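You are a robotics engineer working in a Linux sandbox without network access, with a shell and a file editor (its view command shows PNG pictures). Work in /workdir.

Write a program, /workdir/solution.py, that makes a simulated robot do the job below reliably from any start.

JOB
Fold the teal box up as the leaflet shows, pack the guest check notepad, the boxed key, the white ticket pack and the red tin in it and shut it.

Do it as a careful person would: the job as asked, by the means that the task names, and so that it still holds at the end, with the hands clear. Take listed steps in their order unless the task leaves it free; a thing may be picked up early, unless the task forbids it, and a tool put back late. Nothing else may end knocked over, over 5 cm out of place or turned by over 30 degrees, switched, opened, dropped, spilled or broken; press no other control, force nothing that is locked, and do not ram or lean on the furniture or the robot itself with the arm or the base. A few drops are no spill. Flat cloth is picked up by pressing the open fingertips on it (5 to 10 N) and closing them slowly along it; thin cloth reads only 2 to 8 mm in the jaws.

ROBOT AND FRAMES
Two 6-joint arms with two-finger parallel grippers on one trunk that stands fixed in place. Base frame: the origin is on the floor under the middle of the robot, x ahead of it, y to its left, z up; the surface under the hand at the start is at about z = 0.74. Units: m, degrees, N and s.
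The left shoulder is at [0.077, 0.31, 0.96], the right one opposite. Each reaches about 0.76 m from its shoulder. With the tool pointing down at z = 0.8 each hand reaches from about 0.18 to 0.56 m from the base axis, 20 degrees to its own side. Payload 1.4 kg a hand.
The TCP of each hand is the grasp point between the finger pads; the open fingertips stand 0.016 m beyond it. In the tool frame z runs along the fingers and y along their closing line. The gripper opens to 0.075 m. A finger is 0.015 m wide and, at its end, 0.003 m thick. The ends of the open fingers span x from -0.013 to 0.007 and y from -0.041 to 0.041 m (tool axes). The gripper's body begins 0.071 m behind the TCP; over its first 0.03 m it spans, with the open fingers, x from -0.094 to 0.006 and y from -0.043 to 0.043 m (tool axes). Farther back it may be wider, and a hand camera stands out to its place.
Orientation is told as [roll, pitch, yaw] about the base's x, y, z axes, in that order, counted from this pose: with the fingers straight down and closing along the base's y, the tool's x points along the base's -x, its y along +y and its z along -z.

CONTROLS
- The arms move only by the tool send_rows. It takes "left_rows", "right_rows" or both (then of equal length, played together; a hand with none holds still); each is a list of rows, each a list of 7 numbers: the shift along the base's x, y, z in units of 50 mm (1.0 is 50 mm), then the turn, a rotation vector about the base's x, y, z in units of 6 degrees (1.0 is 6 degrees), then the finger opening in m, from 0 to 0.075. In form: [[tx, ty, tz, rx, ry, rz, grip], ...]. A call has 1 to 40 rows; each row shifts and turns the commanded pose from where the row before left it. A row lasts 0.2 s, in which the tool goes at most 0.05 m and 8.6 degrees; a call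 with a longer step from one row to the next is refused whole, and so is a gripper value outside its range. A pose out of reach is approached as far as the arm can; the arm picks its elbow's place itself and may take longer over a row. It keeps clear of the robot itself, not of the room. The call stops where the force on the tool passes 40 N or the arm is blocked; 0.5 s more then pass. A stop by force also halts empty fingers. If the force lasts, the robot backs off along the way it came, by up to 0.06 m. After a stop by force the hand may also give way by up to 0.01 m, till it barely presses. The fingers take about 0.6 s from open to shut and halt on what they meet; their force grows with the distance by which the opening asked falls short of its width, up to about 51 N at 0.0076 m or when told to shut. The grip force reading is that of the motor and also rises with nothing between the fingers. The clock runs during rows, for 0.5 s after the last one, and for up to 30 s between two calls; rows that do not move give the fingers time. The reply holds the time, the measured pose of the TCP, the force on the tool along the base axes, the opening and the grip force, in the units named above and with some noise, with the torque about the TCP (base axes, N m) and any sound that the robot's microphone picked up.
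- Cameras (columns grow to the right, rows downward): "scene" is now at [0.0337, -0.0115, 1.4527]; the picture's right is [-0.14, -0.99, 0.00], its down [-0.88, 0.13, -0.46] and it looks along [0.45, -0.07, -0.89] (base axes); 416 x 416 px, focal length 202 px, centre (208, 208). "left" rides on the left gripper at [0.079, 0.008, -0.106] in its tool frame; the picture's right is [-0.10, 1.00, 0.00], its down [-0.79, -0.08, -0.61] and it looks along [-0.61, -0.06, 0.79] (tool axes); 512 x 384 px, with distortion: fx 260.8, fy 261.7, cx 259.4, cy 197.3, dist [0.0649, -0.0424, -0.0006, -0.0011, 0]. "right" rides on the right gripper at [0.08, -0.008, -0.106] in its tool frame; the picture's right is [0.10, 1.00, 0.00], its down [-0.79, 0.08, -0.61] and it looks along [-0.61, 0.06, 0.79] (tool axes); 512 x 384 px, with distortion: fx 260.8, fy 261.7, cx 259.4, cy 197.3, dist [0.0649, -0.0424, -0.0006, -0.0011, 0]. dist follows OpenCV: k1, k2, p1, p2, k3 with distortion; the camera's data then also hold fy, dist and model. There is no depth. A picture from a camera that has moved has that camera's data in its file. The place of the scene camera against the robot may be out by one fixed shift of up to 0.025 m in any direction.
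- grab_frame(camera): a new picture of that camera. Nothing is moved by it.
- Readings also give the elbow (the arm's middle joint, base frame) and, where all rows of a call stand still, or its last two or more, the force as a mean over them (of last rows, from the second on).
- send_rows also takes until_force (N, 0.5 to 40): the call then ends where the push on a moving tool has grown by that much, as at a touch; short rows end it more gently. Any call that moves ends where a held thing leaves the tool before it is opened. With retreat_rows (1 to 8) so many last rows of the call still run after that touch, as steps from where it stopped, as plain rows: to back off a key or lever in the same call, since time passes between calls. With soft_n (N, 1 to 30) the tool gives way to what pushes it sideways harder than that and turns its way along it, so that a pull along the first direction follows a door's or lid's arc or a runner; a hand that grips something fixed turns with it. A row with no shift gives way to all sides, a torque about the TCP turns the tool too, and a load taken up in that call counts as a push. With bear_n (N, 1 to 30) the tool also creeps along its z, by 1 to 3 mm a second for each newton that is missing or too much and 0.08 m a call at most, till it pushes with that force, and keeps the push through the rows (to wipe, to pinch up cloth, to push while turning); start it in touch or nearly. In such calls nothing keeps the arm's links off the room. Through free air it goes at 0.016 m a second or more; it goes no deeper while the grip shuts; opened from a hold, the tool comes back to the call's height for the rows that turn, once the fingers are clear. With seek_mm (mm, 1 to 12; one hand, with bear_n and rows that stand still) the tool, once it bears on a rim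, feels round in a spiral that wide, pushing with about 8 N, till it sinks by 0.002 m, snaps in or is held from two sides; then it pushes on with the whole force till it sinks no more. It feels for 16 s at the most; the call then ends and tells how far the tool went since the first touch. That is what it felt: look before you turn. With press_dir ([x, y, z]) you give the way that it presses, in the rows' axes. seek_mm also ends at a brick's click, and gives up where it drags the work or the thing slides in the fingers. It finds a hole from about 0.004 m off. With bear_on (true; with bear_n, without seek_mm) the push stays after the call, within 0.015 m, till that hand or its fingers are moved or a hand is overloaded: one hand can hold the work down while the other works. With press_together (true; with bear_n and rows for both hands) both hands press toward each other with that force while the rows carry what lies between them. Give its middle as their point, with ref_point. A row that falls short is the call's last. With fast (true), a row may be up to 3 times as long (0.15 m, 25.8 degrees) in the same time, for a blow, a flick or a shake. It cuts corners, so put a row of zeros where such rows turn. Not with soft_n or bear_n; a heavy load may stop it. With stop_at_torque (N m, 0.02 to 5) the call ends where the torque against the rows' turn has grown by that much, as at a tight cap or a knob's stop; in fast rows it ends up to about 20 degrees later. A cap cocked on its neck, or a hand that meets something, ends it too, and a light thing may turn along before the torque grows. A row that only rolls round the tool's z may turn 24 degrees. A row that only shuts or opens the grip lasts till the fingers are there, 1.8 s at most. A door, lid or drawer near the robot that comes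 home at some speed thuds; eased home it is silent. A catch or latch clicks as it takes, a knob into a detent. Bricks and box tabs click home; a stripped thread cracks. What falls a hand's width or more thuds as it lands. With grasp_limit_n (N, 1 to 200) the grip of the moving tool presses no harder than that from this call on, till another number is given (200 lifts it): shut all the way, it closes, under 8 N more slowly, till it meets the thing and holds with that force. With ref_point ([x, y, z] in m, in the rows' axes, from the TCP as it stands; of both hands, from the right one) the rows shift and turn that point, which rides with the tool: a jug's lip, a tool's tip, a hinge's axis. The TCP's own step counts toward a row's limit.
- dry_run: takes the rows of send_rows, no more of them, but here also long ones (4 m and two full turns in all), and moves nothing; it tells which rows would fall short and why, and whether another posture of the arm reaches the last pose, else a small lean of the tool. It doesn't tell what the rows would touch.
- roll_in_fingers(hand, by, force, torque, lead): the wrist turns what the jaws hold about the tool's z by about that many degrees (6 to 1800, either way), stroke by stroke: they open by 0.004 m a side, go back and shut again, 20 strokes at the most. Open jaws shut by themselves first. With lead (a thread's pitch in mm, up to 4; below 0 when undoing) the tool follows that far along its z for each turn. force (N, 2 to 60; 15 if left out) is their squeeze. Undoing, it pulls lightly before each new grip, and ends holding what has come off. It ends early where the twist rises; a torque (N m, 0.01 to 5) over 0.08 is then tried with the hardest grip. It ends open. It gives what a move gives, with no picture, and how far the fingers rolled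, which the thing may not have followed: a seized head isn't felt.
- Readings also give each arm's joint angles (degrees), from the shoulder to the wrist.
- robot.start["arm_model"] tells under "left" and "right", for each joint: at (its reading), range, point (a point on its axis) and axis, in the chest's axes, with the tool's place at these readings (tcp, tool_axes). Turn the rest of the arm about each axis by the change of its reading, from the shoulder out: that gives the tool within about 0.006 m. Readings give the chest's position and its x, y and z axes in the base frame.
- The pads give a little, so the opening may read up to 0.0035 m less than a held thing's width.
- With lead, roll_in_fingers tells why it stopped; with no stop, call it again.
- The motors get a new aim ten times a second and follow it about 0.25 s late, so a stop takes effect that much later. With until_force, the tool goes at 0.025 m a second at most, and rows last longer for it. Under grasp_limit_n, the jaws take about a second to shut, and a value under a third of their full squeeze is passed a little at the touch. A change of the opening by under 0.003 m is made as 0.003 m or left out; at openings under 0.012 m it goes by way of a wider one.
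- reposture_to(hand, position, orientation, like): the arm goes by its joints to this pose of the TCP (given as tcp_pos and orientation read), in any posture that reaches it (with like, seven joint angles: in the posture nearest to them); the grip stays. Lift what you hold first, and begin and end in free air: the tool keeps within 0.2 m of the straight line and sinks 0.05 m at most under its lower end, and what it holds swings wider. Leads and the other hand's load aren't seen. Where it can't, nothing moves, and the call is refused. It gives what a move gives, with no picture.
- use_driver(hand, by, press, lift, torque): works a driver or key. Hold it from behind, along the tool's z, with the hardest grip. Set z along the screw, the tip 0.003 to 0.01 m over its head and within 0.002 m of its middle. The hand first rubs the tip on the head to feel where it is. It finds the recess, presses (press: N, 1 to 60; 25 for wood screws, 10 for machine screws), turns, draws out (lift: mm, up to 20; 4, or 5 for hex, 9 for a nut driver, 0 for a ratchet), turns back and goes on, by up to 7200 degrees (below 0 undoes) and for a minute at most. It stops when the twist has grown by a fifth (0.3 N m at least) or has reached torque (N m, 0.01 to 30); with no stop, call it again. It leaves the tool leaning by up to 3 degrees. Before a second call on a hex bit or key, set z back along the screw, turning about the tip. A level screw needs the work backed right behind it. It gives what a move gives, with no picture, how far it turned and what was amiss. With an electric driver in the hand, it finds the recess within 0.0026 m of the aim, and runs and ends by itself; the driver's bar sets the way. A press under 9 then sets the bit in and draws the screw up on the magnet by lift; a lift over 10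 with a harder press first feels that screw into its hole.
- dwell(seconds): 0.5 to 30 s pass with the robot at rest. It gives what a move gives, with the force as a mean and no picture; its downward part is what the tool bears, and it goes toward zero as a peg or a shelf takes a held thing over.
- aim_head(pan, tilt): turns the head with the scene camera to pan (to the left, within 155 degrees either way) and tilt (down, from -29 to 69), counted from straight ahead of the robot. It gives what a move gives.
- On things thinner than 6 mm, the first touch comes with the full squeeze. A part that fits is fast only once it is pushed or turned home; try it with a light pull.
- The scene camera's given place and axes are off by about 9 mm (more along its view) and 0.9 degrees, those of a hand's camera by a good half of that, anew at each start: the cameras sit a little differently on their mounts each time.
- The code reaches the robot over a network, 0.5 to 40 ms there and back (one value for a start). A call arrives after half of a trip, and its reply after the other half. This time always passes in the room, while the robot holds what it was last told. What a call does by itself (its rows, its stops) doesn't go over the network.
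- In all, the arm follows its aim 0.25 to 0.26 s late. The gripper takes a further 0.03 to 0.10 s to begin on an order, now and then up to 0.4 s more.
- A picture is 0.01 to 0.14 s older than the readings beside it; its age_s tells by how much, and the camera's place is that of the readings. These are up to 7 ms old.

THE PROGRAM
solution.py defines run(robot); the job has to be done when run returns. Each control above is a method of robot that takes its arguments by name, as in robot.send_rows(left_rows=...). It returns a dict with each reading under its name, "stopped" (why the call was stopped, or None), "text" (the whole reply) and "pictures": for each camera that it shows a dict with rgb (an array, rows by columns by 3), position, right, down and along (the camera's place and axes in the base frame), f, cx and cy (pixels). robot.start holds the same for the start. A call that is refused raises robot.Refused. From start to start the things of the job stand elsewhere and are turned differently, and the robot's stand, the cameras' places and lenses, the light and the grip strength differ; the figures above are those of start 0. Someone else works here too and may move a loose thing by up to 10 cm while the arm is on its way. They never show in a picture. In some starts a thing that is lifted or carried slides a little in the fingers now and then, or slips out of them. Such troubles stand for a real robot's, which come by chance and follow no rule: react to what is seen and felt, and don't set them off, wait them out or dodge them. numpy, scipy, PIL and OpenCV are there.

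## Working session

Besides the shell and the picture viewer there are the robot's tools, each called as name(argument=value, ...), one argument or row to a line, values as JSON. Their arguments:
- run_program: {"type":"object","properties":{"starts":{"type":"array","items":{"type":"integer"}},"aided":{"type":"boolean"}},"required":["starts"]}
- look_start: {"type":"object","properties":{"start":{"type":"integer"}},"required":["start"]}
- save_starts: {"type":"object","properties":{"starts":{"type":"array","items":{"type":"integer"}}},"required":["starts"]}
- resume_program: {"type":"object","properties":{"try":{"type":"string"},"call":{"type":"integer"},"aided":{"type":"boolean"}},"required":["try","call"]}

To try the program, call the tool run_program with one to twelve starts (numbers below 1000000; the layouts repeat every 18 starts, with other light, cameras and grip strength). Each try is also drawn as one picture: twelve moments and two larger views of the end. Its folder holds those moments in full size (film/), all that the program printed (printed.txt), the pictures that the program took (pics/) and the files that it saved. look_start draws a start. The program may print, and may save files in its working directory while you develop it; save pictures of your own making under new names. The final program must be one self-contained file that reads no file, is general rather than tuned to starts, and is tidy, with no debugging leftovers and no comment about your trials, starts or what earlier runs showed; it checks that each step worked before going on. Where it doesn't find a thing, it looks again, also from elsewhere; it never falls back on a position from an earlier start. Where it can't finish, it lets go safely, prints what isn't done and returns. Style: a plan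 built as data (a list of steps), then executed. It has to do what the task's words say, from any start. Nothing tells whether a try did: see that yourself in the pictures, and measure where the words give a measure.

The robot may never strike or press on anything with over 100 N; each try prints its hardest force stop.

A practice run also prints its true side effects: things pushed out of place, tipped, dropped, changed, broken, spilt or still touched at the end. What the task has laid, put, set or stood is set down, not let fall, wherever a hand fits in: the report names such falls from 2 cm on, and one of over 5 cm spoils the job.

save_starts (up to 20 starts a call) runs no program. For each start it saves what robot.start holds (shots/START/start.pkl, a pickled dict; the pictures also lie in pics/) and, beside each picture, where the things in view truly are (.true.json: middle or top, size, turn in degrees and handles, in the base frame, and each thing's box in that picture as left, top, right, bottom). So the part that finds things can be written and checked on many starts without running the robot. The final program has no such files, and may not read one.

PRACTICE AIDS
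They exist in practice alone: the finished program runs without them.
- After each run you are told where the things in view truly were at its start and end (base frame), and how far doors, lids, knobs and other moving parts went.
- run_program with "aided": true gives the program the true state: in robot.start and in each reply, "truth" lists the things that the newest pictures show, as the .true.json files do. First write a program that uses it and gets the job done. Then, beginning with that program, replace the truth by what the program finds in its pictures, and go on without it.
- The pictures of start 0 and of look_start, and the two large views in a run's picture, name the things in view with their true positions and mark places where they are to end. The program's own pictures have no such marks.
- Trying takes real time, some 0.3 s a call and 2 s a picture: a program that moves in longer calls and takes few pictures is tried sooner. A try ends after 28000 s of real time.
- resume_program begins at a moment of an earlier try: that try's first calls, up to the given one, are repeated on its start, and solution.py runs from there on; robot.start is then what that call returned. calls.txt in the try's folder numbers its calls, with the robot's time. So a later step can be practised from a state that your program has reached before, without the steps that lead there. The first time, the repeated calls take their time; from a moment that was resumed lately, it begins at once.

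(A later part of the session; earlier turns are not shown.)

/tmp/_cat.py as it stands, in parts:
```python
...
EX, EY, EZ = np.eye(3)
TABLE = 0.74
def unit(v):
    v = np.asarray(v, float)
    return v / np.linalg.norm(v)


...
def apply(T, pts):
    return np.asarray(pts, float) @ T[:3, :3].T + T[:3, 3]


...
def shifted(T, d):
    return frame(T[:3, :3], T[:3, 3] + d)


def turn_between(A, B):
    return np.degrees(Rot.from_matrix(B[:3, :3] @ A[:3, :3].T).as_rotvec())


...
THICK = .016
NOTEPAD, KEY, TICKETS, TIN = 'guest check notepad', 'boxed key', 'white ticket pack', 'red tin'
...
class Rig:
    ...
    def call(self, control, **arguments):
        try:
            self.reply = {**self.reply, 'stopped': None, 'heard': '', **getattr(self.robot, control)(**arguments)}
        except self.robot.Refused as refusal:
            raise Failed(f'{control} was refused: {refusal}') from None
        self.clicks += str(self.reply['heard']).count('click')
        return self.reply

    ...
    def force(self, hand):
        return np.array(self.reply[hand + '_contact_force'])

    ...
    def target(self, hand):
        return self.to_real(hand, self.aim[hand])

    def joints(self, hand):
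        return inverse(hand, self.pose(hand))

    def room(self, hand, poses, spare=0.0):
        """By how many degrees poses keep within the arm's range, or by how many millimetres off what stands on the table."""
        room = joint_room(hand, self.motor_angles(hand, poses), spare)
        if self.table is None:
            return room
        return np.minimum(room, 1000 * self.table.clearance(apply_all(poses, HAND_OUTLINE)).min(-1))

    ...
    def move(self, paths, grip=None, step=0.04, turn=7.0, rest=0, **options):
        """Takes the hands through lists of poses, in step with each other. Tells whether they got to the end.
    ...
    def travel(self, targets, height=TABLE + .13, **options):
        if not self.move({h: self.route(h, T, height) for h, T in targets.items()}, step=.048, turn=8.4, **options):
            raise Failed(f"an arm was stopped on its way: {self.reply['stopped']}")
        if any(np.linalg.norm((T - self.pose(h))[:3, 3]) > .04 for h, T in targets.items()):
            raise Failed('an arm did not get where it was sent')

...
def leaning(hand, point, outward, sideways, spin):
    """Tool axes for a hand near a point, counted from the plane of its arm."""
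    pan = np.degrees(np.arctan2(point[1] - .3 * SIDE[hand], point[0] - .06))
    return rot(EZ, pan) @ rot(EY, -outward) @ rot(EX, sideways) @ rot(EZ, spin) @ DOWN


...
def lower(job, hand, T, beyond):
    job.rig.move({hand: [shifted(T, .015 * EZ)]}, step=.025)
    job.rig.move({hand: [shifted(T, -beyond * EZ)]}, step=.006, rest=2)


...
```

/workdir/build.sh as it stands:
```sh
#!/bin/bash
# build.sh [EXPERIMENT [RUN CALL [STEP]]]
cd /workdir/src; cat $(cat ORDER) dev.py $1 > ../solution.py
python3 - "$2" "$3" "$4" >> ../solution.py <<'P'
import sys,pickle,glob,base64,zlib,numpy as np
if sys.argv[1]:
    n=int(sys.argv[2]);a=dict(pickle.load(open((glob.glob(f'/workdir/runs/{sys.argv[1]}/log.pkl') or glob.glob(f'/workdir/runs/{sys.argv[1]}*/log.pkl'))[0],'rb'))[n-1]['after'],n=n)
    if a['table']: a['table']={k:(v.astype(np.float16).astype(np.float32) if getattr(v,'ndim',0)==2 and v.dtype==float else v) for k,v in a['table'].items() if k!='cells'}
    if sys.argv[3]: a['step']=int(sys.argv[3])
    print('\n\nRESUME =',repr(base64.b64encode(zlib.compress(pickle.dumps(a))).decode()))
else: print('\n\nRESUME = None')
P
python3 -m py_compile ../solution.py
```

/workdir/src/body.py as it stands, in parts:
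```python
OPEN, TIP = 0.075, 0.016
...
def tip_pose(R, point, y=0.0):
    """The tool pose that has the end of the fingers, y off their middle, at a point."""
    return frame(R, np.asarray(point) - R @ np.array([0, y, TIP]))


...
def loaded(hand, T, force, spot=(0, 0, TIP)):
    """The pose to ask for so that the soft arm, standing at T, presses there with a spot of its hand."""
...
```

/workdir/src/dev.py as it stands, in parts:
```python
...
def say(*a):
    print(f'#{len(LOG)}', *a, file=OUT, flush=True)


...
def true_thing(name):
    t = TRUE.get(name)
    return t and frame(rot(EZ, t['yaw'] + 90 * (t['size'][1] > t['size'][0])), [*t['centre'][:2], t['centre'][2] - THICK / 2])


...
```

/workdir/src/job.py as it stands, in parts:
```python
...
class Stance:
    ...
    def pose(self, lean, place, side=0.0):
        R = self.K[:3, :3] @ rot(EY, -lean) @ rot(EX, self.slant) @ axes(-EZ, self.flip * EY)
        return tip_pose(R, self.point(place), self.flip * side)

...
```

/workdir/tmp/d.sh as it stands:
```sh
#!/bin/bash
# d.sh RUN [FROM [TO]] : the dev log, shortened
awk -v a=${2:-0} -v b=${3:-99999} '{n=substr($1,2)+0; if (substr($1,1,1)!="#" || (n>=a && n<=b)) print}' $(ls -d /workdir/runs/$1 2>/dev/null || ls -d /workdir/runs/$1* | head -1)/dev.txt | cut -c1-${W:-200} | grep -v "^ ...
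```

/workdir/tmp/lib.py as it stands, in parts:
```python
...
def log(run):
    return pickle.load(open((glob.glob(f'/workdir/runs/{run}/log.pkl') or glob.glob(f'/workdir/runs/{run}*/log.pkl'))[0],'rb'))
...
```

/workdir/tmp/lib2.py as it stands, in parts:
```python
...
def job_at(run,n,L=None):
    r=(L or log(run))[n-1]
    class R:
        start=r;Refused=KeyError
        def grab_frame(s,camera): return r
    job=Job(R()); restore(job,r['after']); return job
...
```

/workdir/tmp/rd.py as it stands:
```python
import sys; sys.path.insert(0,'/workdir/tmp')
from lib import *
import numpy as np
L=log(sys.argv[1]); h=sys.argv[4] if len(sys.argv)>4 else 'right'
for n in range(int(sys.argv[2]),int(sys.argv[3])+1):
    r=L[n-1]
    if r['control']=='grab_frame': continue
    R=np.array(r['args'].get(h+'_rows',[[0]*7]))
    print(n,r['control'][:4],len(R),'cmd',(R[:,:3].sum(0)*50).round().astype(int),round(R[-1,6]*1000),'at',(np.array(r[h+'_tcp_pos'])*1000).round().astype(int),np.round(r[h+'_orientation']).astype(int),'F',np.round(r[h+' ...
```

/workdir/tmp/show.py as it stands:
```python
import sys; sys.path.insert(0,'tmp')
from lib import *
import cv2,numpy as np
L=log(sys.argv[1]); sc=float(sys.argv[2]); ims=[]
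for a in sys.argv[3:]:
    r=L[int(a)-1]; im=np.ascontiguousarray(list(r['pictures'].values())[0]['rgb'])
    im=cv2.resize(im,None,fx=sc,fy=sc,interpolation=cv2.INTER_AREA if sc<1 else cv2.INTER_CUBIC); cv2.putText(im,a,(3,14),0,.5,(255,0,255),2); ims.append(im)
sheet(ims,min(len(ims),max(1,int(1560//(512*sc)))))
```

run_program(
  starts=[27,44,52,36,39,40],
  aided=true,
)

```text
start 27: the program ran to its end; ended at 1650 s after 952 calls; force stops 0; side effects: none; picture: runs/075_start27/film.png
truly, at the start (base frame, m): teal box middle [0.486, -0.332, 0.741], turned 38.0 degrees; guest check notepad middle [0.552, 0.13, 0.748], turned -171.0 degrees; teal box inside top [0.485, -0.331, 0.742], turned 38.0 degrees; boxed key middle [0.4, 0.094, 0.748], turned 91.0 degrees; white ticket pack middle [0.681, 0.037, 0.748], turned -118.0 degrees; red tin middle [0.519, 0.012, 0.748], turned -148.0 degrees; teal box left lid wing middle [0.267, -0.244, 0.741], turned to 0.0 degrees (shut 90.0, open 0.0); teal box left back ear middle [0.322, -0.331, 0.741], turned to 0.0 degrees (shut 90.0, open 0.0); teal box lid flap middle [0.305, -0.099, 0.741], turned to 0.0 degrees (shut 90.0, open 0.0); teal box lid middle [0.363, -0.174, 0.741], turned to 0.0 degrees (shut 90.0, open 0.0); teal box back wall middle [0.423, -0.252, 0.741], turned to -0.0 degrees (shut 90.0, open 0.0); teal box right lid wing middle [0.454, -0.098, 0.741], turned to 0.0 degrees (shut 90.0, open 0.0); teal box left side middle [0.384, -0.411, 0.741], turned to 0.0 degrees (shut 90.0, open 0.0); teal box right back ear middle [0.525, -0.173, 0.741], turned to 0.0 degrees (shut 90.0, open 0.0); teal box left front ear middle [0.447, -0.491, 0.741], turned to -0.0 degrees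 (shut 90.0, open 0.0); teal box right side middle [0.587, -0.253, 0.741], turned to -0.0 degrees (shut 90.0, open 0.0)
truly, at the end (base frame, m): teal box middle [0.458, -0.256, 0.741], turned 32.0 degrees; guest check notepad middle [0.441, -0.228, 0.75], turned -62.0 degrees; teal box inside top [0.458, -0.255, 0.742], turned 32.0 degrees; boxed key middle [0.47, -0.27, 0.75], turned 26.0 degrees; white ticket pack middle [0.531, 0.186, 0.748], turned -111.0 degrees; red tin middle [0.469, 0.14, 0.748], turned -140.0 degrees; teal box left side middle [0.372, -0.309, 0.769], turned to 89.0 degrees (shut 90.0, open 0.0); teal box left back ear middle [0.359, -0.232, 0.769], turned to 88.1 degrees (shut 90.0, open 0.0); teal box wall top middle [0.497, -0.317, 0.796], turned to 85.3 degrees (shut 90.0, open 0.0); teal box left lid wing middle [0.278, -0.149, 0.812], turned to 89.9 degrees (shut 90.0, open 0.0); teal box inner wall middle [0.495, -0.315, 0.769], turned to 93.9 degrees (shut 90.0, open 0.0); teal box front wall middle [0.498, -0.319, 0.769], turned to 89.5 degrees (shut 90.0, open 0.0); short divider middle [0.416, -0.675, 0.755], turned -90.0 degrees; short divider middle [0.45, -0.675, 0.755], turned -90.0 degrees; divider rest middle [0.45, -0.675, 0.746], turned -90.0 degrees; teal box back wall middle [0.406, -0.171, 0.752], turned to 24.7 degrees (shut 90.0, open 0.0)
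truly, parts that move: teal box left lid wing turns from 90 (shut) to 0 (open) degrees: 0 at the start, 0 to 152.6 on the way, 89.9 at the end; teal box left back ear turns from 90 (shut) to 0 (open) degrees: 0 at the start, -11.7 to 152.8 on the way, 88.1 at the end; teal box lid flap turns from 90 (shut) to 0 (open) degrees: 0 at the start, 0 to 105.3 on the way, 60 at the end; teal box lid turns from 90 (shut) to 0 (open) degrees: 0 at the start, -2.6 to 2.1 on the way, -2.3 at the end; teal box back wall turns from 90 (shut) to 0 (open) degrees: -0 at the start, -0.6 to 73.3 on the way, 24.7 at the end; teal box right lid wing turns from 90 (shut) to 0 (open) degrees: 0 at the start, 0 to 156.2 on the way, 92.4 at the end; teal box left side turns from 90 (shut) to 0 (open) degrees: 0 at the start, 0 to 144.1 on the way, 89 at the end; teal box right back ear turns from 90 (shut) to 0 (open) degrees: 0 at the start, -11 to 152.3 on the way, 88.1 at the end
failed 727 the white ticket pack did not get into the box
failed 802 the white ticket pack did not get into the box
failed 877 the white ticket pack did not get into the box
failed 952 the white ticket pack did not get into the box
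STOPPED in step 14 the white ticket pack did not get into the box

start 44: the program ran to its end; ended at 1235 s after 768 calls; force stops 0; side effects: none; picture: runs/075_start44/film.png
truly, at the start (base frame, m): teal box middle [0.376, -0.389, 0.741], turned 2.0 degrees; guest check notepad middle [0.379, 0.043, 0.748], turned 139.0 degrees; teal box inside top [0.376, -0.388, 0.742], turned 2.0 degrees; boxed key middle [0.616, 0.057, 0.748], turned 48.0 degrees; white ticket pack middle [0.5, 0.131, 0.748], turned -98.0 degrees; red tin middle [0.517, -0.064, 0.748], turned 4.0 degrees; teal box left back ear middle [0.245, -0.292, 0.741], turned to 0.0 degrees (shut 90.0, open 0.0); teal box back wall middle [0.373, -0.287, 0.741], turned to -0.0 degrees (shut 90.0, open 0.0); teal box left lid wing middle [0.251, -0.189, 0.741], turned to 0.0 degrees (shut 90.0, open 0.0); teal box left side middle [0.248, -0.394, 0.741], turned to 0.0 degrees (shut 90.0, open 0.0); teal box lid middle [0.37, -0.189, 0.741], turned to 0.0 degrees (shut 90.0, open 0.0); teal box lid flap middle [0.367, -0.094, 0.741], turned to -0.0 degrees (shut 90.0, open 0.0); teal box left front ear middle [0.252, -0.495, 0.741], turned to -0.0 degrees (shut 90.0, open 0.0); teal box right back ear middle [0.501, -0.284, 0.741], turned to 0.0 degrees (shut 90.0, open 0.0); teal box front wall middle [0.38, -0.492, 0.741], turned to -0.0 degrees (shut 90.0, open 0.0); teal box right lid wing middle [0.489, -0.181, 0.741], turned to 0.0 degrees (shut 90.0, open 0.0)
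truly, at the end (base frame, m): white ticket pack middle [0.342, -0.423, 0.766], turned 95.0 degrees; teal box wall top middle [0.348, -0.472, 0.796], turned to 87.6 degrees (shut 90.0, open 0.0); teal box left lid wing middle [0.244, -0.408, 0.773], turned to 90.6 degrees (shut 90.0, open 0.0); teal box left side middle [0.24, -0.41, 0.769], turned to 89.5 degrees (shut 90.0, open 0.0); teal box lid middle [0.34, -0.395, 0.794], turned to 93.7 degrees (shut 90.0, open 0.0); teal box inner wall middle [0.348, -0.47, 0.769], turned to 91.6 degrees (shut 90.0, open 0.0); teal box lid flap middle [0.347, -0.466, 0.769], turned to 86.2 degrees (shut 90.0, open 0.0); teal box front wall middle [0.348, -0.475, 0.769], turned to 89.5 degrees (shut 90.0, open 0.0); teal box back wall middle [0.333, -0.325, 0.769], turned to 87.9 degrees (shut 90.0, open 0.0); teal box right side middle [0.441, -0.39, 0.769], turned to 90.2 degrees (shut 90.0, open 0.0); short divider middle [0.316, -0.725, 0.755], turned -90.0 degrees; short divider middle [0.35, -0.725, 0.755], turned -90.0 degrees; divider rest middle [0.35, -0.725, 0.746], turned -90.0 degrees; long divider middle [0.384, -0.725, 0.755], turned -90.0 degrees
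truly, parts that move: teal box left back ear turns from 90 (shut) to 0 (open) degrees: 0 at the start, -8.8 to 152.7 on the way, 90 at the end; teal box back wall turns from 90 (shut) to 0 (open) degrees: -0 at the start, -0.6 to 90.4 on the way, 87.9 at the end; teal box left lid wing turns from 90 (shut) to 0 (open) degrees: 0 at the start, 0 to 153 on the way, 90.6 at the end; teal box left side turns from 90 (shut) to 0 (open) degrees: 0 at the start, 0 to 142.1 on the way, 89.5 at the end; teal box lid turns from 90 (shut) to 0 (open) degrees: 0 at the start, -1.6 to 93.7 on the way, 93.7 at the end; teal box lid flap turns from 90 (shut) to 0 (open) degrees: -0 at the start, -0 to 105.9 on the way, 86.2 at the end; teal box left front ear turns from 90 (shut) to 0 (open) degrees: -0 at the start, -8.8 to 152 on the way, 89.6 at the end; teal box right back ear turns from 90 (shut) to 0 (open) degrees: 0 at the start, -11.3 to 150 on the way, 87.7 at the end
done 768

start 52: the program ran to its end; ended at 1853 s after 850 calls; force stops 0; side effects: none; picture: runs/075_start52/film.png
truly, at the start (base frame, m): teal box middle [0.43, -0.277, 0.741], turned 15.0 degrees; guest check notepad middle [0.46, 0.153, 0.748], turned -28.0 degrees; teal box inside top [0.43, -0.276, 0.742], turned 15.0 degrees; boxed key middle [0.333, 0.161, 0.748], turned -73.0 degrees; white ticket pack middle [0.551, 0.19, 0.748], turned 160.0 degrees; red tin middle [0.67, 0.078, 0.748], turned 168.0 degrees; teal box left lid wing middle [0.263, -0.11, 0.741], turned to 0.0 degrees (shut 90.0, open 0.0); teal box lid middle [0.378, -0.083, 0.741], turned to 0.0 degrees (shut 90.0, open 0.0); teal box lid flap middle [0.354, 0.008, 0.741], turned to -0.0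 degrees (shut 90.0, open 0.0); teal box back wall middle [0.404, -0.178, 0.741], turned to -0.0 degrees (shut 90.0, open 0.0); teal box left back ear middle [0.28, -0.212, 0.741], turned to 0.0 degrees (shut 90.0, open 0.0); teal box right lid wing middle [0.492, -0.049, 0.741], turned to 0.0 degrees (shut 90.0, open 0.0); teal box left side middle [0.306, -0.31, 0.741], turned to 0.0 degrees (shut 90.0, open 0.0); teal box right back ear middle [0.528, -0.146, 0.741], turned to 0.0 degrees (shut 90.0, open 0.0); teal box right side middle [0.554, -0.244, 0.741], turned to 0.0 degrees (shut 90.0, open 0.0); teal box left front ear middle [0.332, -0.408, 0.741], turned to -0.0 degrees (shut 90.0, open 0.0)
truly, at the end (base frame, m): red tin middle [0.356, -0.356, 0.766], turned 27.0 degrees; teal box left lid wing middle [0.274, -0.411, 0.773], turned to 91.3 degrees (shut 90.0, open 0.0); teal box left side middle [0.27, -0.414, 0.769], turned to 89.5 degrees (shut 90.0, open 0.0); teal box wall top middle [0.387, -0.457, 0.796], turned to 88.2 degrees (shut 90.0, open 0.0); teal box lid middle [0.366, -0.382, 0.794], turned to 93.5 degrees (shut 90.0, open 0.0); teal box inner wall middle [0.386, -0.454, 0.769], turned to 91.0 degrees (shut 90.0, open 0.0); teal box front wall middle [0.388, -0.459, 0.769], turned to 89.5 degrees (shut 90.0, open 0.0); teal box back wall middle [0.348, -0.314, 0.769], turned to 87.9 degrees (shut 90.0, open 0.0); teal box right lid wing middle [0.46, -0.359, 0.773], turned to 92.1 degrees (shut 90.0, open 0.0); teal box right side middle [0.465, -0.36, 0.769], turned to 89.9 degrees (shut 90.0, open 0.0); short divider middle [0.316, -0.675, 0.755], turned -90.0 degrees; short divider middle [0.35, -0.675, 0.755], turned -90.0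 degrees; divider rest middle [0.35, -0.675, 0.746], turned -90.0 degrees; long divider middle [0.384, -0.675, 0.755], turned -90.0 degrees; keepsake box lid middle [0.52, -0.658, 0.756], turned -90.0 degrees
truly, parts that move: teal box left lid wing turns from 90 (shut) to 0 (open) degrees: 0 at the start, 0 to 154.2 on the way, 91.3 at the end; teal box lid turns from 90 (shut) to 0 (open) degrees: 0 at the start, -1.5 to 93.5 on the way, 93.5 at the end; teal box lid flap turns from 90 (shut) to 0 (open) degrees: -0 at the start, -0.1 to 105.3 on the way, 86.4 at the end; teal box back wall turns from 90 (shut) to 0 (open) degrees: -0 at the start, -0.8 to 90.4 on the way, 87.9 at the end; teal box left back ear turns from 90 (shut) to 0 (open) degrees: 0 at the start, -14.4 to 152.2 on the way, 90 at the end; teal box right lid wing turns from 90 (shut) to 0 (open) degrees: 0 at the start, 0 to 154.7 on the way, 92.1 at the end; teal box left side turns from 90 (shut) to 0 (open) degrees: 0 at the start, 0 to 144.9 on the way, 89.5 at the end; teal box right back ear turns from 90 (shut) to 0 (open) degrees: 0 at the start, -11.2 to 146.9 on the way, 86.2 at the end
failed 684 the red tin did not get into the box
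failed 759 the red tin did not get into the box
done 850

start 36: the program ran to its end; ended at 1323 s after 805 calls; force stops 0; side effects: none; picture: runs/075_start36/film.png
truly, at the start (base frame, m): teal box middle [0.442, -0.293, 0.741], turned -3.0 degrees; guest check notepad middle [0.525, 0.176, 0.748], turned 109.0 degrees; teal box inside top [0.442, -0.292, 0.742], turned -3.0 degrees; boxed key middle [0.41, 0.143, 0.748], turned -101.0 degrees; white ticket pack middle [0.635, 0.149, 0.748], turned 20.0 degrees; red tin middle [0.408, 0.257, 0.748], turned 173.0 degrees; teal box left lid wing middle [0.332, -0.084, 0.741], turned to 0.0 degrees (shut 90.0, open 0.0); teal box left back ear middle [0.318, -0.186, 0.741], turned to 0.0 degrees (shut 90.0, open 0.0); teal box lid middle [0.451, -0.093, 0.741], turned to 0.0 degrees (shut 90.0, open 0.0); teal box back wall middle [0.446, -0.191, 0.741], turned to -0.0 degrees (shut 90.0, open 0.0); teal box left side middle [0.313, -0.288, 0.741], turned to 0.0 degrees (shut 90.0, open 0.0); teal box lid flap middle [0.455, 0.001, 0.741], turned to -0.0 degrees (shut 90.0, open 0.0); teal box left front ear middle [0.309, -0.389, 0.741], turned to -0.0 degrees (shut 90.0, open 0.0); teal box right lid wing middle [0.57, -0.095, 0.741], turned to 0.0 degrees (shut 90.0, open 0.0); teal box right back ear middle [0.575, -0.198, 0.741], turned to 0.0 degrees (shut 90.0, open 0.0); teal box front wall middle [0.437, -0.396, 0.741], turned to -0.0 degrees (shut 90.0, open 0.0)
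truly, at the end (base frame, m): red tin middle [0.415, -0.327, 0.766], turned -56.0 degrees; teal box left lid wing middle [0.338, -0.396, 0.774], turned to 91.4 degrees (shut 90.0, open 0.0); teal box left side middle [0.335, -0.4, 0.769], turned to 89.4 degrees (shut 90.0, open 0.0); teal box lid middle [0.424, -0.352, 0.795], turned to 92.7 degrees (shut 90.0, open 0.0); teal box wall top middle [0.457, -0.423, 0.796], turned to 86.7 degrees (shut 90.0, open 0.0); teal box lid flap middle [0.454, -0.418, 0.771], turned to 87.2 degrees (shut 90.0, open 0.0); teal box inner wall middle [0.456, -0.421, 0.769], turned to 92.6 degrees (shut 90.0, open 0.0); teal box front wall middle [0.458, -0.425, 0.769], turned to 89.5 degrees (shut 90.0, open 0.0); teal box back wall middle [0.395, -0.289, 0.769], turned to 88.0 degrees (shut 90.0, open 0.0); short divider middle [0.366, -0.625, 0.755], turned -90.0 degrees; short divider middle [0.4, -0.625, 0.755], turned -90.0 degrees; divider rest middle [0.4, -0.625, 0.746], turned -90.0 degrees; long divider middle [0.434, -0.625, 0.755], turned -90.0 degrees; teal box right lid wing middle [0.515, -0.315, 0.774], turned to 88.1 degrees (shut 90.0, open 0.0); teal box right side middle [0.519, -0.315, 0.769], turned to 89.4 degrees (shut 90.0, open 0.0); keepsake box lid middle [0.57, -0.608, 0.756], turned -90.0 degrees
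truly, parts that move: teal box left lid wing turns from 90 (shut) to 0 (open) degrees: 0 at the start, 0 to 154.4 on the way, 91.4 at the end; teal box left back ear turns from 90 (shut) to 0 (open) degrees: 0 at the start, -9.6 to 152.5 on the way, 88.7 at the end; teal box lid turns from 90 (shut) to 0 (open) degrees: 0 at the start, -1.8 to 92.7 on the way, 92.7 at the end; teal box back wall turns from 90 (shut) to 0 (open) degrees: -0 at the start, -0.8 to 90.4 on the way, 88 at the end; teal box left side turns from 90 (shut) to 0 (open) degrees: 0 at the start, 0 to 142.5 on the way, 89.4 at the end; teal box lid flap turns from 90 (shut) to 0 (open) degrees: -0 at the start, -0 to 115.9 on the way, 87.2 at the end; teal box left front ear turns from 90 (shut) to 0 (open) degrees: -0 at the start, -9.6 to 152.2 on the way, 89.6 at the end; teal box right lid wing turns from 90 (shut) to 0 (open) degrees: 0 at the start, 0 to 148.1 on the way, 88.1 at the end
done 805

start 39: the program ran to its end; ended at 1207 s after 749 calls; force stops 0; side effects: none; picture: runs/075_start39/film.png
truly, at the start (base frame, m): teal box middle [0.401, -0.252, 0.741], turned 6.0 degrees; guest check notepad middle [0.553, 0.141, 0.748], turned -83.0 degrees; teal box inside top [0.401, -0.251, 0.742], turned 6.0 degrees; boxed key middle [0.367, 0.183, 0.748], turned -108.0 degrees; white ticket pack middle [0.571, 0.24, 0.748], turned 32.0 degrees; red tin middle [0.51, 0.055, 0.748], turned -13.0 degrees; teal box left lid wing middle [0.26, -0.062, 0.741], turned to 0.0 degrees (shut 90.0, open 0.0); teal box left back ear middle [0.262, -0.165, 0.741], turned to 0.0 degrees (shut 90.0, open 0.0); teal box lid middle [0.379, -0.052, 0.741], turned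 to 0.0 degrees (shut 90.0, open 0.0); teal box back wall middle [0.39, -0.15, 0.741], turned to -0.0 degrees (shut 90.0, open 0.0); teal box lid flap middle [0.369, 0.042, 0.741], turned to -0.0 degrees (shut 90.0, open 0.0); teal box left side middle [0.273, -0.266, 0.741], turned to 0.0 degrees (shut 90.0, open 0.0); teal box right lid wing middle [0.497, -0.036, 0.741], turned to 0.0 degrees (shut 90.0, open 0.0); teal box right back ear middle [0.517, -0.137, 0.741], turned to 0.0 degrees (shut 90.0, open 0.0); teal box right side middle [0.529, -0.238, 0.741], turned to 0.0 degrees (shut 90.0, open 0.0); teal box left front ear middle [0.284, -0.367, 0.741], turned to -0.0 degrees (shut 90.0, open 0.0)
truly, at the end (base frame, m): white ticket pack middle [0.417, -0.355, 0.766], turned -66.0 degrees; teal box left lid wing middle [0.319, -0.368, 0.773], turned to 89.2 degrees (shut 90.0, open 0.0); teal box left side middle [0.317, -0.371, 0.769], turned to 89.5 degrees (shut 90.0, open 0.0); teal box wall top middle [0.439, -0.397, 0.796], turned to 87.9 degrees (shut 90.0, open 0.0); teal box lid middle [0.407, -0.326, 0.794], turned to 93.5 degrees (shut 90.0, open 0.0); short divider middle [0.266, -0.625, 0.755], turned -90.0 degrees; short divider middle [0.3, -0.625, 0.755], turned -90.0 degrees; teal box lid flap middle [0.436, -0.391, 0.769], turned to 86.5 degrees (shut 90.0, open 0.0); teal box inner wall middle [0.437, -0.394, 0.769], turned to 91.4 degrees (shut 90.0, open 0.0); teal box front wall middle [0.44, -0.399, 0.769], turned to 89.5 degrees (shut 90.0, open 0.0); long divider middle [0.334, -0.625, 0.755], turned -90.0 degrees; divider rest middle [0.3, -0.625, 0.746], turned -90.0 degrees; teal box back wall middle [0.379, -0.261, 0.769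], turned to 87.9 degrees (shut 90.0, open 0.0); keepsake box lid middle [0.47, -0.608, 0.756], turned -90.0 degrees; teal box right lid wing middle [0.497, -0.29, 0.773], turned to 93.1 degrees (shut 90.0, open 0.0); teal box right side middle [0.502, -0.29, 0.769], turned to 90.7 degrees (shut 90.0, open 0.0)
truly, parts that move: teal box left lid wing turns from 90 (shut) to 0 (open) degrees: 0 at the start, 0 to 152.1 on the way, 89.2 at the end; teal box left back ear turns from 90 (shut) to 0 (open) degrees: 0 at the start, -8.2 to 152.2 on the way, 90 at the end; teal box lid turns from 90 (shut) to 0 (open) degrees: 0 at the start, -1.3 to 93.5 on the way, 93.5 at the end; teal box back wall turns from 90 (shut) to 0 (open) degrees: -0 at the start, -0.6 to 90.4 on the way, 87.9 at the end; teal box lid flap turns from 90 (shut) to 0 (open) degrees: -0 at the start, -0.1 to 106 on the way, 86.5 at the end; teal box left side turns from 90 (shut) to 0 (open) degrees: 0 at the start, 0 to 142.8 on the way, 89.5 at the end; teal box right lid wing turns from 90 (shut) to 0 (open) degrees: 0 at the start, 0 to 156.7 on the way, 93.1 at the end; teal box right back ear turns from 90 (shut) to 0 (open) degrees: 0 at the start, -12.9 to 152 on the way, 90 at the end
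done 749

start 40: the program ran to its end; ended at 1176 s after 715 calls; force stops 0; side effects: none; picture: runs/075_start40/film.png
truly, at the start (base frame, m): teal box middle [0.395, -0.255, 0.741], turned -18.0 degrees; guest check notepad middle [0.473, 0.194, 0.748], turned 6.0 degrees; teal box inside top [0.395, -0.254, 0.742], turned -18.0 degrees; boxed key middle [0.368, 0.236, 0.748], turned 102.0 degrees; white ticket pack middle [0.542, 0.299, 0.748], turned -84.0 degrees; red tin middle [0.565, 0.092, 0.748], turned -35.0 degrees; teal box left back ear middle [0.304, -0.119, 0.741], turned to 0.0 degrees (shut 90.0, open 0.0); teal box left lid wing middle [0.345, -0.024, 0.741], turned to 0.0 degrees (shut 90.0, open 0.0); teal box left side middle [0.272, -0.215, 0.741], turned to 0.0 degrees (shut 90.0, open 0.0); teal box back wall middle [0.426, -0.158, 0.741], turned to -0.0 degrees (shut 90.0, open 0.0); teal box lid middle [0.457, -0.064, 0.741], turned to 0.0 degrees (shut 90.0, open 0.0); teal box lid flap middle [0.486, 0.026, 0.741], turned to -0.0 degrees (shut 90.0, open 0.0); teal box left front ear middle [0.241, -0.312, 0.741], turned to -0.0 degrees (shut 90.0, open 0.0); teal box right lid wing middle [0.571, -0.098, 0.741], turned to 0.0 degrees (shut 90.0, open 0.0); teal box front wall middle [0.363, -0.352, 0.741], turned to -0.0 degrees (shut 90.0, open 0.0); teal box right back ear middle [0.548, -0.198, 0.741], turned to 0.0 degrees (shut 90.0, open 0.0)
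truly, at the end (base frame, m): red tin middle [0.406, -0.27, 0.766], turned -78.0 degrees; teal box left lid wing middle [0.338, -0.343, 0.774], turned to 90.9 degrees (shut 90.0, open 0.0); teal box left side middle [0.335, -0.347, 0.769], turned to 89.3 degrees (shut 90.0, open 0.0); short divider middle [0.316, -0.575, 0.755], turned -90.0 degrees; short divider middle [0.35, -0.575, 0.755], turned -90.0 degrees; divider rest middle [0.35, -0.575, 0.746], turned -90.0 degrees; long divider middle [0.384, -0.575, 0.755], turned -90.0 degrees; teal box wall top middle [0.459, -0.36, 0.796], turned to 87.5 degrees (shut 90.0, open 0.0); teal box lid middle [0.42, -0.292, 0.796], turned to 92.5 degrees (shut 90.0, open 0.0); teal box lid flap middle [0.456, -0.354, 0.772], turned to 87.4 degrees (shut 90.0, open 0.0); teal box inner wall middle [0.458, -0.357, 0.769], turned to 91.7 degrees (shut 90.0, open 0.0); teal box front wall middle [0.46, -0.362, 0.769], turned to 89.5 degrees (shut 90.0, open 0.0); teal box back wall middle [0.386, -0.231, 0.769], turned to 87.8 degrees (shut 90.0, open 0.0); keepsake box lid middle [0.52, -0.558, 0.756], turned -90.0 degrees; teal box right side middle [0.511, -0.247, 0.769], turned to 89.9 degrees (shut 90.0, open 0.0)
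truly, parts that move: teal box left back ear turns from 90 (shut) to 0 (open) degrees: 0 at the start, -14.2 to 152.8 on the way, 90 at the end; teal box left lid wing turns from 90 (shut) to 0 (open) degrees: 0 at the start, 0 to 153.7 on the way, 90.9 at the end; teal box left side turns from 90 (shut) to 0 (open) degrees: 0 at the start, 0 to 144.8 on the way, 89.3 at the end; teal box back wall turns from 90 (shut) to 0 (open) degrees: -0 at the start, -2.9 to 90.4 on the way, 87.8 at the end; teal box lid turns from 90 (shut) to 0 (open) degrees: 0 at the start, -1.3 to 92.5 on the way, 92.5 at the end; teal box lid flap turns from 90 (shut) to 0 (open) degrees: -0 at the start, -0 to 113 on the way, 87.4 at the end; teal box left front ear turns from 90 (shut) to 0 (open) degrees: -0 at the start, -14.2 to 152.4 on the way, 89.6 at the end; teal box right lid wing turns from 90 (shut) to 0 (open) degrees: 0 at the start, 0 to 157.3 on the way, 94 at the end
done 715
```

```bash
cd /workdir; W=170 tmp/d.sh 075_start27 | tail -n +1 | grep -n "STEP 1[2-9]" ; W=170 tmp/d.sh 075_start27 600 730
```

```text
181:#558 STEP 12 pack the guest check notepad t=880
197:#614 STEP 13 pack the boxed key t=986
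212:#652 STEP 14 pack the white ticket pack t=1058
#601   spot guest check notepad right (0.562,-0.104,90) 1.43 (0.497,-0.230,98) 0.38 true (0.566,-0.108,90) z 0.740
#608   see right (0.425,-0.284,52) shares [0.59]  err [-4  4  0] 
#614   spot guest check notepad right (0.378,-0.241,138) 0.29 (0.401,-0.262,52) 1.37 true (0.402,-0.264,51) z 0.742
#614 STEP 13 pack the boxed key t=986
#616   see (0.429,-0.284,54) shares [0.77]  err [-2 -1  0] 
#616  arrange lay_ready (0.429,-0.284,54) worth -170.9 best 12.0 (0.455,-0.260,30) gain 182.2
#616  slide right side- along 0.000 slant 0 flip -1 cost 0.0 room 99 (0.429,-0.284,54) -> (0.455,-0.260,30)
#619   see right (0.425,-0.282,54) shares [0.61]  err [-3  3  0] 
#626   see right (0.454,-0.262,31) shares [0.51]  err [-2  1  1] 
#626  arrange lay_ready (0.454,-0.262,31) worth 12.0 best 12.0 (0.455,-0.260,30) gain -0.0
#628   spot boxed key scene (0.397,0.096,88) 1.58 (0.490,-0.313,30) -0.28 true (0.399,0.096,90) z 0.740
#628  choose the boxed key left  cost -0.9 room 13 merit 12.9
#630   spot boxed key left (0.390,0.088,90) 1.07 (0.463,-0.188,134) 0.49 true (0.399,0.096,90) z 0.740
#637   spot boxed key scene (0.403,0.179,92) 1.06 (0.510,-0.301,38) -0.10 true (0.407,0.185,92) z 0.740
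#637  carry boxed key right 30 cost 6.0 room 99 merit -2.0 (0.403,0.179,92) -> (0.467,-0.283,31)
#639   spot boxed key right (0.402,0.189,92) 1.03 (0.456,-0.206,-8) 0.25 true (0.407,0.185,92) z 0.740
#646   see right (0.452,-0.262,30) shares [0.56]  err [-4  2 -1] 
#652   spot boxed key right (0.480,-0.409,126) 0.20 (0.461,-0.283,30) 1.18 true (0.471,-0.281,30) z 0.742
#652 STEP 14 pack the white ticket pack t=1058
#654   see (0.456,-0.262,32) shares [0.54]  err [-2  1  1] 
#655   spot white ticket pack scene (0.684,0.039,150) 1.66 (0.465,-0.208,120) 0.46 true (0.681,0.037,-28) z 0.740
#655  choose the white ticket pack left  cost 0.4 room 10 merit 8.2
#657   spot white ticket pack left (0.673,0.033,152) 1.42 (0.454,-0.336,-8) 0.25 true (0.681,0.037,-28) z 0.740
#664   spot white ticket pack scene (0.540,0.118,152) 1.57 (0.465,-0.208,120) 0.40 true (0.535,0.116,-26) z 0.740
#664  choose the white ticket pack left  cost -1.9 room 30 merit 13.9
#666   spot white ticket pack left (0.531,0.112,154) 1.18 (0.454,-0.336,-8) 0.25 true (0.535,0.116,-26) z 0.740
#673   spot white ticket pack scene (0.567,0.139,154) 1.67 (0.465,-0.208,118) 0.38 true (0.562,0.138,-26) z 0.740
#673  choose the white ticket pack left  cost -0.9 room 30 merit 12.9
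#675   spot white ticket pack left (0.558,0.133,152) 1.23 (0.454,-0.336,-8) 0.25 true (0.562,0.138,-26) z 0.740
#682   spot white ticket pack scene (0.537,0.190,156) 1.58 (0.465,-0.208,118) 0.38 true (0.533,0.189,-26) z 0.740
#682  choose the white ticket pack left  cost -1.9 room 30 merit 13.9
#684   spot white ticket pack left (0.529,0.185,154) 1.43 (0.454,-0.336,-8) 0.25 true (0.533,0.189,-26) z 0.740
#691   spot white ticket pack scene (0.559,0.170,154) 1.67 (0.465,-0.208,118) 0.40 true (0.555,0.168,-26) z 0.740
#691  choose the white ticket pack left  cost -0.9 room 30 merit 12.9
#693   spot white ticket pack left (0.550,0.164,152) 1.46 (0.454,-0.336,-8) 0.25 true (0.555,0.168,-26) z 0.740
#700   spot white ticket pack scene (0.528,0.187,156) 1.60 (0.465,-0.208,118) 0.39 true (0.525,0.184,-26) z 0.740
#700  choose the white ticket pack left  cost -1.9 room 30 merit 13.9
#702   spot white ticket pack left (0.522,0.182,154) 1.45 (0.454,-0.336,-8) 0.25 true (0.525,0.184,-26) z 0.740
#709   spot white ticket pack scene (0.496,0.193,156) 1.47 (0.465,-0.208,120) 0.43 true (0.493,0.190,-25) z 0.740
#709  choose the white ticket pack left  cost -1.9 room 21 merit 13.9
#711   spot white ticket pack left (0.489,0.187,154) 1.35 (0.454,-0.336,-8) 0.25 true (0.493,0.190,-25) z 0.740
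#718   spot white ticket pack scene (0.525,0.185,152) 1.60 (0.465,-0.208,120) 0.43 true (0.521,0.184,-27) z 0.740
#718  choose the white ticket pack left  cost -1.9 room 30 merit 13.9
#720   spot white ticket pack left (0.518,0.182,152) 1.47 (0.454,-0.336,-8) 0.25 true (0.521,0.184,-27) z 0.740
#727   spot white ticket pack scene (0.490,0.195,156) 1.41 (0.465,-0.207,122) 0.41 true (0.487,0.191,-26) z 0.740
#727 FAILED the white ticket pack did not get into the box
#728   see (0.456,-0.260,32) shares [0.54]  err [-2  1  1] 
#729   see (0.456,-0.261,32) shares [0.53]  err [-2  1  1] 
#730   spot white ticket pack scene (0.490,0.195,156) 1.41 (0.465,-0.207,122) 0.42 true (0.487,0.191,-26) z 0.740
#730  choose the white ticket pack left  cost -1.9 room 22 merit 13.9
```

```bash
cd /workdir; W=170 tmp/d.sh 075_start52 590 800 | head -70
```

```text
#592   spot white ticket pack right (0.366,0.104,-2) 1.09 (0.349,-0.385,112) 0.25 true (0.385,0.116,0) z 0.740
#594   spot white ticket pack scene (0.386,0.117,-2) 1.69 (0.388,-0.338,106) 0.77 true (0.385,0.116,0) z 0.740
#594  carry white ticket pack right 30 cost 6.0 room 99 merit 6.0 (0.386,0.117,-2) -> (0.375,-0.416,15)
#596   spot white ticket pack right (0.392,0.114,0) 1.22 (0.367,-0.433,-8) 0.25 true (0.385,0.116,0) z 0.740
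#603   see right (0.365,-0.391,14) shares [0.54]  err [-4  2 -1] 
#609   spot white ticket pack right (0.415,-0.510,44) 0.20 (0.374,-0.418,14) 0.98 true (0.374,-0.417,15) z 0.758
#609 STEP 15 pack the red tin t=994
#611   see (0.370,-0.393,16) shares [0.59]  err [-1 -1  1] 
#612   spot red tin scene (0.667,0.077,-8) 1.42 (0.422,-0.390,-8) 0.03 true (0.670,0.078,168) z 0.740
#612  choose the red tin left  cost 0.1 room 22 merit 11.9
#614   spot red tin left (0.661,0.074,-8) 1.58 (0.377,-0.415,-8) 0.25 true (0.670,0.078,168) z 0.740
#621   spot red tin scene (0.666,0.077,-8) 1.42 (0.422,-0.390,-8) 0.03 true (0.669,0.078,168) z 0.740
#621  choose the red tin left  cost 0.1 room 22 merit 11.9
#623   spot red tin left (0.661,0.074,-8) 1.59 (0.377,-0.415,-8) 0.25 true (0.669,0.078,168) z 0.740
#630   spot red tin scene (0.666,0.077,-8) 1.42 (0.422,-0.390,-8) 0.05 true (0.669,0.078,168) z 0.740
#630  choose the red tin left  cost 0.1 room 22 merit 11.9
#632   spot red tin left (0.660,0.074,-8) 1.52 (0.377,-0.415,-8) 0.25 true (0.669,0.078,168) z 0.740
#639   spot red tin scene (0.664,0.077,-8) 1.42 (0.424,-0.390,-8) 0.01 true (0.669,0.078,168) z 0.740
#639  choose the red tin left  cost 0.1 room 22 merit 11.9
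#641   spot red tin left (0.660,0.074,-8) 1.58 (0.377,-0.415,-8) 0.25 true (0.669,0.078,168) z 0.740
#648   spot red tin scene (0.666,0.077,-8) 1.41 (0.422,-0.390,-8) 0.04 true (0.669,0.078,168) z 0.740
#648  choose the red tin left  cost 0.1 room 22 merit 11.9
#650   spot red tin left (0.660,0.074,-8) 1.56 (0.377,-0.415,-8) 0.25 true (0.669,0.078,168) z 0.740
#657   spot red tin scene (0.664,0.077,-8) 1.40 (0.424,-0.390,-8) 0.03 true (0.669,0.078,169) z 0.740
#657  choose the red tin left  cost 0.1 room 22 merit 11.9
#659   spot red tin left (0.660,0.074,-8) 1.58 (0.377,-0.415,-8) 0.25 true (0.669,0.078,169) z 0.740
#666   spot red tin scene (0.664,0.077,-8) 1.41 (0.422,-0.390,-8) 0.04 true (0.668,0.078,169) z 0.740
#666  choose the red tin left  cost 0.1 room 22 merit 11.9
#668   spot red tin left (0.660,0.076,-8) 1.62 (0.377,-0.415,-8) 0.25 true (0.668,0.078,169) z 0.740
#675   spot red tin scene (0.664,0.077,-8) 1.40 (0.424,-0.390,-8) 0.03 true (0.669,0.078,169) z 0.740
#675  choose the red tin left  cost 0.1 room 22 merit 11.9
#677   spot red tin left (0.660,0.074,-8) 1.60 (0.377,-0.415,-8) 0.25 true (0.669,0.078,169) z 0.740
#684   spot red tin scene (0.664,0.077,-8) 1.40 (0.424,-0.390,-8) 0.02 true (0.669,0.078,169) z 0.740
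#684 FAILED the red tin did not get into the box
#685   see (0.369,-0.392,16) shares [0.6]  err [-1  0  1] 
#686   see (0.369,-0.393,16) shares [0.6]  err [-1 -1  1] 
#687   spot red tin scene (0.666,0.077,-8) 1.40 (0.423,-0.390,-8) 0.03 true (0.669,0.078,169) z 0.740
#687  choose the red tin left  cost 0.1 room 22 merit 11.9
#689   spot red tin left (0.660,0.074,-8) 1.64 (0.368,-0.430,-8) 0.25 true (0.669,0.078,169) z 0.740
#696   spot red tin scene (0.664,0.077,-8) 1.42 (0.423,-0.390,-8) 0.04 true (0.669,0.079,169) z 0.740
#696  choose the red tin left  cost 0.1 room 22 merit 11.9
#698   spot red tin left (0.660,0.074,-8) 1.63 (0.368,-0.430,-8) 0.25 true (0.669,0.079,169) z 0.740
#705   spot red tin scene (0.664,0.077,-8) 1.41 (0.423,-0.390,-8) 0.04 true (0.669,0.078,169) z 0.740
#705  choose the red tin left  cost 0.1 room 22 merit 11.9
#707   spot red tin left (0.661,0.076,-8) 1.62 (0.368,-0.430,-8) 0.25 true (0.669,0.078,169) z 0.740
#714   spot red tin scene (0.664,0.077,-8) 1.41 (0.423,-0.390,-8) 0.03 true (0.669,0.078,169) z 0.740
#714  choose the red tin left  cost 0.1 room 22 merit 11.9
#716   spot red tin left (0.660,0.074,-8) 1.57 (0.368,-0.430,-8) 0.25 true (0.669,0.078,169) z 0.740
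#723   spot red tin scene (0.664,0.077,-8) 1.41 (0.423,-0.390,-8) 0.04 true (0.668,0.078,169) z 0.740
#723  choose the red tin left  cost 0.1 room 22 merit 11.9
#725   spot red tin left (0.660,0.074,-8) 1.65 (0.368,-0.430,-8) 0.25 true (0.668,0.078,169) z 0.740
#732   spot red tin scene (0.664,0.077,-8) 1.41 (0.423,-0.390,-8) 0.03 true (0.668,0.078,169) z 0.740
#732  choose the red tin left  cost 0.1 room 22 merit 11.9
#734   spot red tin left (0.660,0.076,-8) 1.65 (0.368,-0.430,-8) 0.25 true (0.668,0.078,169) z 0.740
#741   spot red tin scene (0.663,0.077,-8) 1.39 (0.423,-0.390,-8) 0.04 true (0.668,0.079,169) z 0.740
#741  choose the red tin left  cost 0.1 room 22 merit 11.9
#743   spot red tin left (0.660,0.076,-8) 1.65 (0.368,-0.430,-8) 0.25 true (0.668,0.079,169) z 0.740
#750   spot red tin scene (0.664,0.077,-8) 1.40 (0.423,-0.390,-8) 0.04 true (0.667,0.079,169) z 0.740
#750  choose the red tin left  cost 0.1 room 22 merit 11.9
#752   spot red tin left (0.660,0.076,-8) 1.66 (0.368,-0.430,-8) 0.25 true (0.667,0.079,169) z 0.740
#759   spot red tin scene (0.663,0.077,-8) 1.42 (0.423,-0.390,-8) 0.04 true (0.667,0.079,169) z 0.740
#759 FAILED the red tin did not get into the box
#760   see (0.369,-0.393,16) shares [0.59]  err [-1 -1  1] 
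#761   see (0.369,-0.393,15) shares [0.6]  err [-1 -1  0] 
#762   spot red tin scene (0.663,0.077,-8) 1.42 (0.423,-0.390,-8) 0.02 true (0.667,0.079,169) z 0.740
#762  choose the red tin left  cost 0.1 room 22 merit 11.9
#764   spot red tin left (0.658,0.076,-8) 1.66 (0.376,-0.413,-8) 0.25 true (0.667,0.079,169) z 0.740
#771   spot red tin scene (0.660,0.079,-8) 1.41 (0.423,-0.390,-8) 0.03 true (0.667,0.079,169) z 0.740
#771  choose the red tin left  cost -0.3 room 30 merit 12.2
#773   spot red tin left (0.658,0.076,-8) 1.61 (0.376,-0.413,-8) 0.25 true (0.667,0.079,169) z 0.740
```

```bash
cd /workdir; W=170 tmp/d.sh 075_start52 771 812; python3 tmp/rd.py 075_start52 612 621 left; cat tmp/lib2.py; cat tmp/x.py | head -30
```

```text
#771   spot red tin scene (0.660,0.079,-8) 1.41 (0.423,-0.390,-8) 0.03 true (0.667,0.079,169) z 0.740
#771  choose the red tin left  cost -0.3 room 30 merit 12.2
#773   spot red tin left (0.658,0.076,-8) 1.61 (0.376,-0.413,-8) 0.25 true (0.667,0.079,169) z 0.740
#780   spot red tin scene (0.514,0.166,-8) 1.46 (0.423,-0.390,-8) 0.04 true (0.517,0.167,170) z 0.740
#780  carry red tin left 0 cost 0.0 room 99 merit 39.0 (0.514,0.166,-8) -> (0.290,0.065,180)
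#782   spot red tin left (0.514,0.164,-8) 1.67 (0.376,-0.413,-8) 0.25 true (0.517,0.167,170) z 0.740
#793   spot red tin left (0.282,0.087,-8) 1.51 (0.424,-0.429,-8) 0.25 true (0.283,0.088,1) z 0.740
#793  carry red tin right 0 cost 0.0 room 99 merit 12.0 (0.282,0.087,-8) -> (0.360,-0.361,15)
#796   spot red tin right (0.284,0.089,-8) 1.61 (0.319,-0.380,-8) 0.25 true (0.283,0.088,1) z 0.740
#803   see right (0.368,-0.391,14) shares [0.52]  err [-2  2 -1] 
#809   spot red tin right (0.469,-0.389,-8) 0.28 (0.356,-0.362,-8) 1.21 true (0.358,-0.361,26) z 0.758
#809 STEP 16 shut the lid t=1768
#811   see (0.369,-0.393,15) shares [0.59]  err [-2  0  0] 
#811  choose the lid right front along 0.000 slant 15 flip -1 cost 3.0 room 99 merit 9.0
613 send 30 cmd [ 437 -386 -186] 30 at [676  76 811] [-50   1  68] F [-1  1  0] 30.0 0.2 
615 send 1 cmd [0 0 0] 0 at [677  76 810] [-49   1  68] F [ 1 -1  0] 0.0 31.0 
616 send 2 cmd [ -3  -2 -25] 0 at [674  75 789] [-50   1  68] F [1 0 1] 0.0 30.8 
617 send 5 cmd [  0   0 -17] 0 at [675  74 776] [-50   1  68] F [-1  0  1] 0.0 31.1 
618 send 24 cmd [-184   96  -45] 0 at [521 161 756] [-48   1  69] F [ 3 -2  3] 0.0 30.7 
619 send 4 cmd [32 -5 97] 0 at [519 165 816] [-46   1  68] F [1 0 0] 0.0 30.9 
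620 send 20 cmd [-282  296  175] 0 at [239 461 994] [ 1  0 31] F [ 0  0 -2] 0.0 31.4 
import sys,os; sys.path.insert(0,'/workdir/tmp')
from lib import *
import numpy as np
os.chdir('/tmp'); G=load(*CORE,'dev.py'); os.chdir('/workdir'); globals().update(G)
g=G['Job'].__init__.__globals__; g['OUT']=sys.stdout
def job_at(run,n,L=None):
    r=(L or log(run))[n-1]
    class R:
        start=r;Refused=KeyError
        def grab_frame(s,camera): return r
    job=Job(R()); restore(job,r['after']); return job
def worth_map(job,*needs,yaws=range(-30,61,15)):
    origin=inv(job.box.T); needs=[[w for w in n if w.room>0] for n in needs]
    xs=np.arange(.28,.56,.02); ys=np.arange(-.46,-.15,.04)
    print('     '+' | '.join(f'yaw {y:<4d}'.ljust(3*len(ys)-1) for y in yaws))
    for x in xs[::-1]:
        row=[]
        for yaw in yaws:
            P=np.array([level(x,y,yaw) for y in ys]); m=np.min([np.max([job.merit(w,P@origin) for w in n],0) for n in needs],0)
            row.append(' '.join(' .' if v<-50 else f'{max(v,-9):2.0f}' for v in m))
        print(f'{x:.2f} '+' | '.join(row))
from lib2 import *
import time
L=log('074_start27')
job=job_at('074_start27',673,L); name=TICKETS; print(where(job.things[name]))
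for way in grip_ways(name,'right'):
    if way.cost<2.5: print(way.how, job.merit(way,job.things[name][None]).round(), round(off_lid(job,job.things[name],way)))
job=job_at('074_start27',658,L); job.things[name]=level(.543,.117,150)
g['carry']=lambda *a: (_ for _ in ()).throw(SystemExit(time.time()-t)); g['lay_ready']=lambda j:0; g['locate']=lambda *a:0; job.observe=lambda:0; job.rig.park=lambda *a:0
t=time.time(); pack(job,name)
```

```bash
cd /workdir/tmp; cat > x.py <<'E'
from lib2 import *
L=log('075_start52')
for n in (613,616,617,618,772,775,776,777):
    job=job_at('075_start52',n,L); rig=job.rig
    print(n, L[n-1]['control'], 'tip', apply(rig.pose('left'),TIP*EZ), 'aim', apply(rig.target('left'),TIP*EZ), rig.joints('left').round(), rig.force('left'))
print(rig.offsets['left'], rig.bases['left'][:3,3])
E
python3 x.py; cd ..; python3 tmp/show.py 075_start52 1 614 773
```

```text
613 send_rows tip [0.686 0.071 0.788] aim [0.69  0.065 0.792] [15. 64. 67.  2. 86. 86.] [-0.7  0.8  0.3]
616 send_rows tip [0.683 0.07  0.766] aim [0.687 0.063 0.767] [15. 66. 68. -1. 86. 86.] [0.7 0.3 1.1]
617 send_rows tip [0.685 0.069 0.753] aim [0.687 0.063 0.75 ] [15. 68. 68. -3. 86. 86.] [-1.3 -0.4  0.6]
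618 send_rows tip [0.53  0.157 0.735] aim [0.5   0.161 0.706] [  9.  46. 123. -33.  81.  81.] [ 3.  -1.7  2.7]
772 send_rows tip [0.672 0.077 0.799] aim [0.682 0.066 0.792] [15. 62. 62. 16. 86. 85.] [ 1.5 -0.1  0.3]
775 send_rows tip [0.671 0.076 0.773] aim [0.682 0.065 0.767] [15. 65. 64. 12. 86. 86.] [-0.3  0.   0.8]
776 send_rows tip [0.671 0.076 0.756] aim [0.682 0.065 0.75 ] [15. 67. 63. 10. 86. 86.] [-0.3  0.3  0.9]
777 send_rows tip [0.524 0.161 0.752] aim [0.493 0.163 0.71 ] [  8.  41. 120. -19.  81.  81.] [ 1.6 -0.5  5. ]
[ 0.351 -0.127 -0.058  1.352  1.383 -0.476] [ 0.006 -0.002 -0.004]
```

```bash
cd /workdir; cat > src/e_drag.py <<'E'


def main(job):
    rig = job.rig
    name = TIN

    def tell(tag):
        rig.call('grab_frame', camera='left')
        t = true_thing(name)
        say(tag, 'tip', apply(rig.pose('left'), TIP * EZ), 'aim', apply(rig.target('left'), TIP * EZ), 'F', rig.force('left'), 'true', t[:3, 3])

    tell('start')
    shift = np.array([-.05, .03, 0])
    for beyond, lean, spin, force in ((.006, 49, 90, 5), (-.008, 49, 90, 5), (-.008, 49, 90, 9), (-.012, 49, 0, 5), (-.012, 55, 90, 5)):
        start = true_thing(name)
        point = start[:3, 3] - unit(shift) * (.02 + beyond) + (THICK - .004 * (beyond > 0)) * EZ
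        Ts = [tip_pose(leaning('left', point, lean, 0, s), point) for s in (spin, -spin)]
        T = max(Ts, key=lambda T: rig.room('left', T) - .01 * np.linalg.norm(turn_between(T, rig.pose('left'))))
        say('TRY', beyond, lean, spin, force, rig.room('left', T))
        if rig.room('left', T) < 0:
            continue
        rig.travel({'left': shifted(T, .04 * EZ)}, height=TABLE + .06, grip={'left': 0})
        lower(job, 'left', T, .002)
        tell('low')
        rig.move({'left': [loaded('left', T, -force * EZ)]}, step=.012, rest=2)
        tell('pressed')
        for share in (.3, .6):
            rig.move({'left': [loaded('left', shifted(T, share * shift), 2 * unit(shift) - force * EZ)]}, step=.012, rest=2)
            tell(f'drag {share}')
        rig.move({'left': [shifted(rig.pose('left'), z * EZ) for z in (.005, .05)]})
        shift = shift * (1, -1, 1) * 0 + np.array([-.05, .03, 0])
E
./build.sh e_drag.py 075_start52 613
```

```text
(no output)
```

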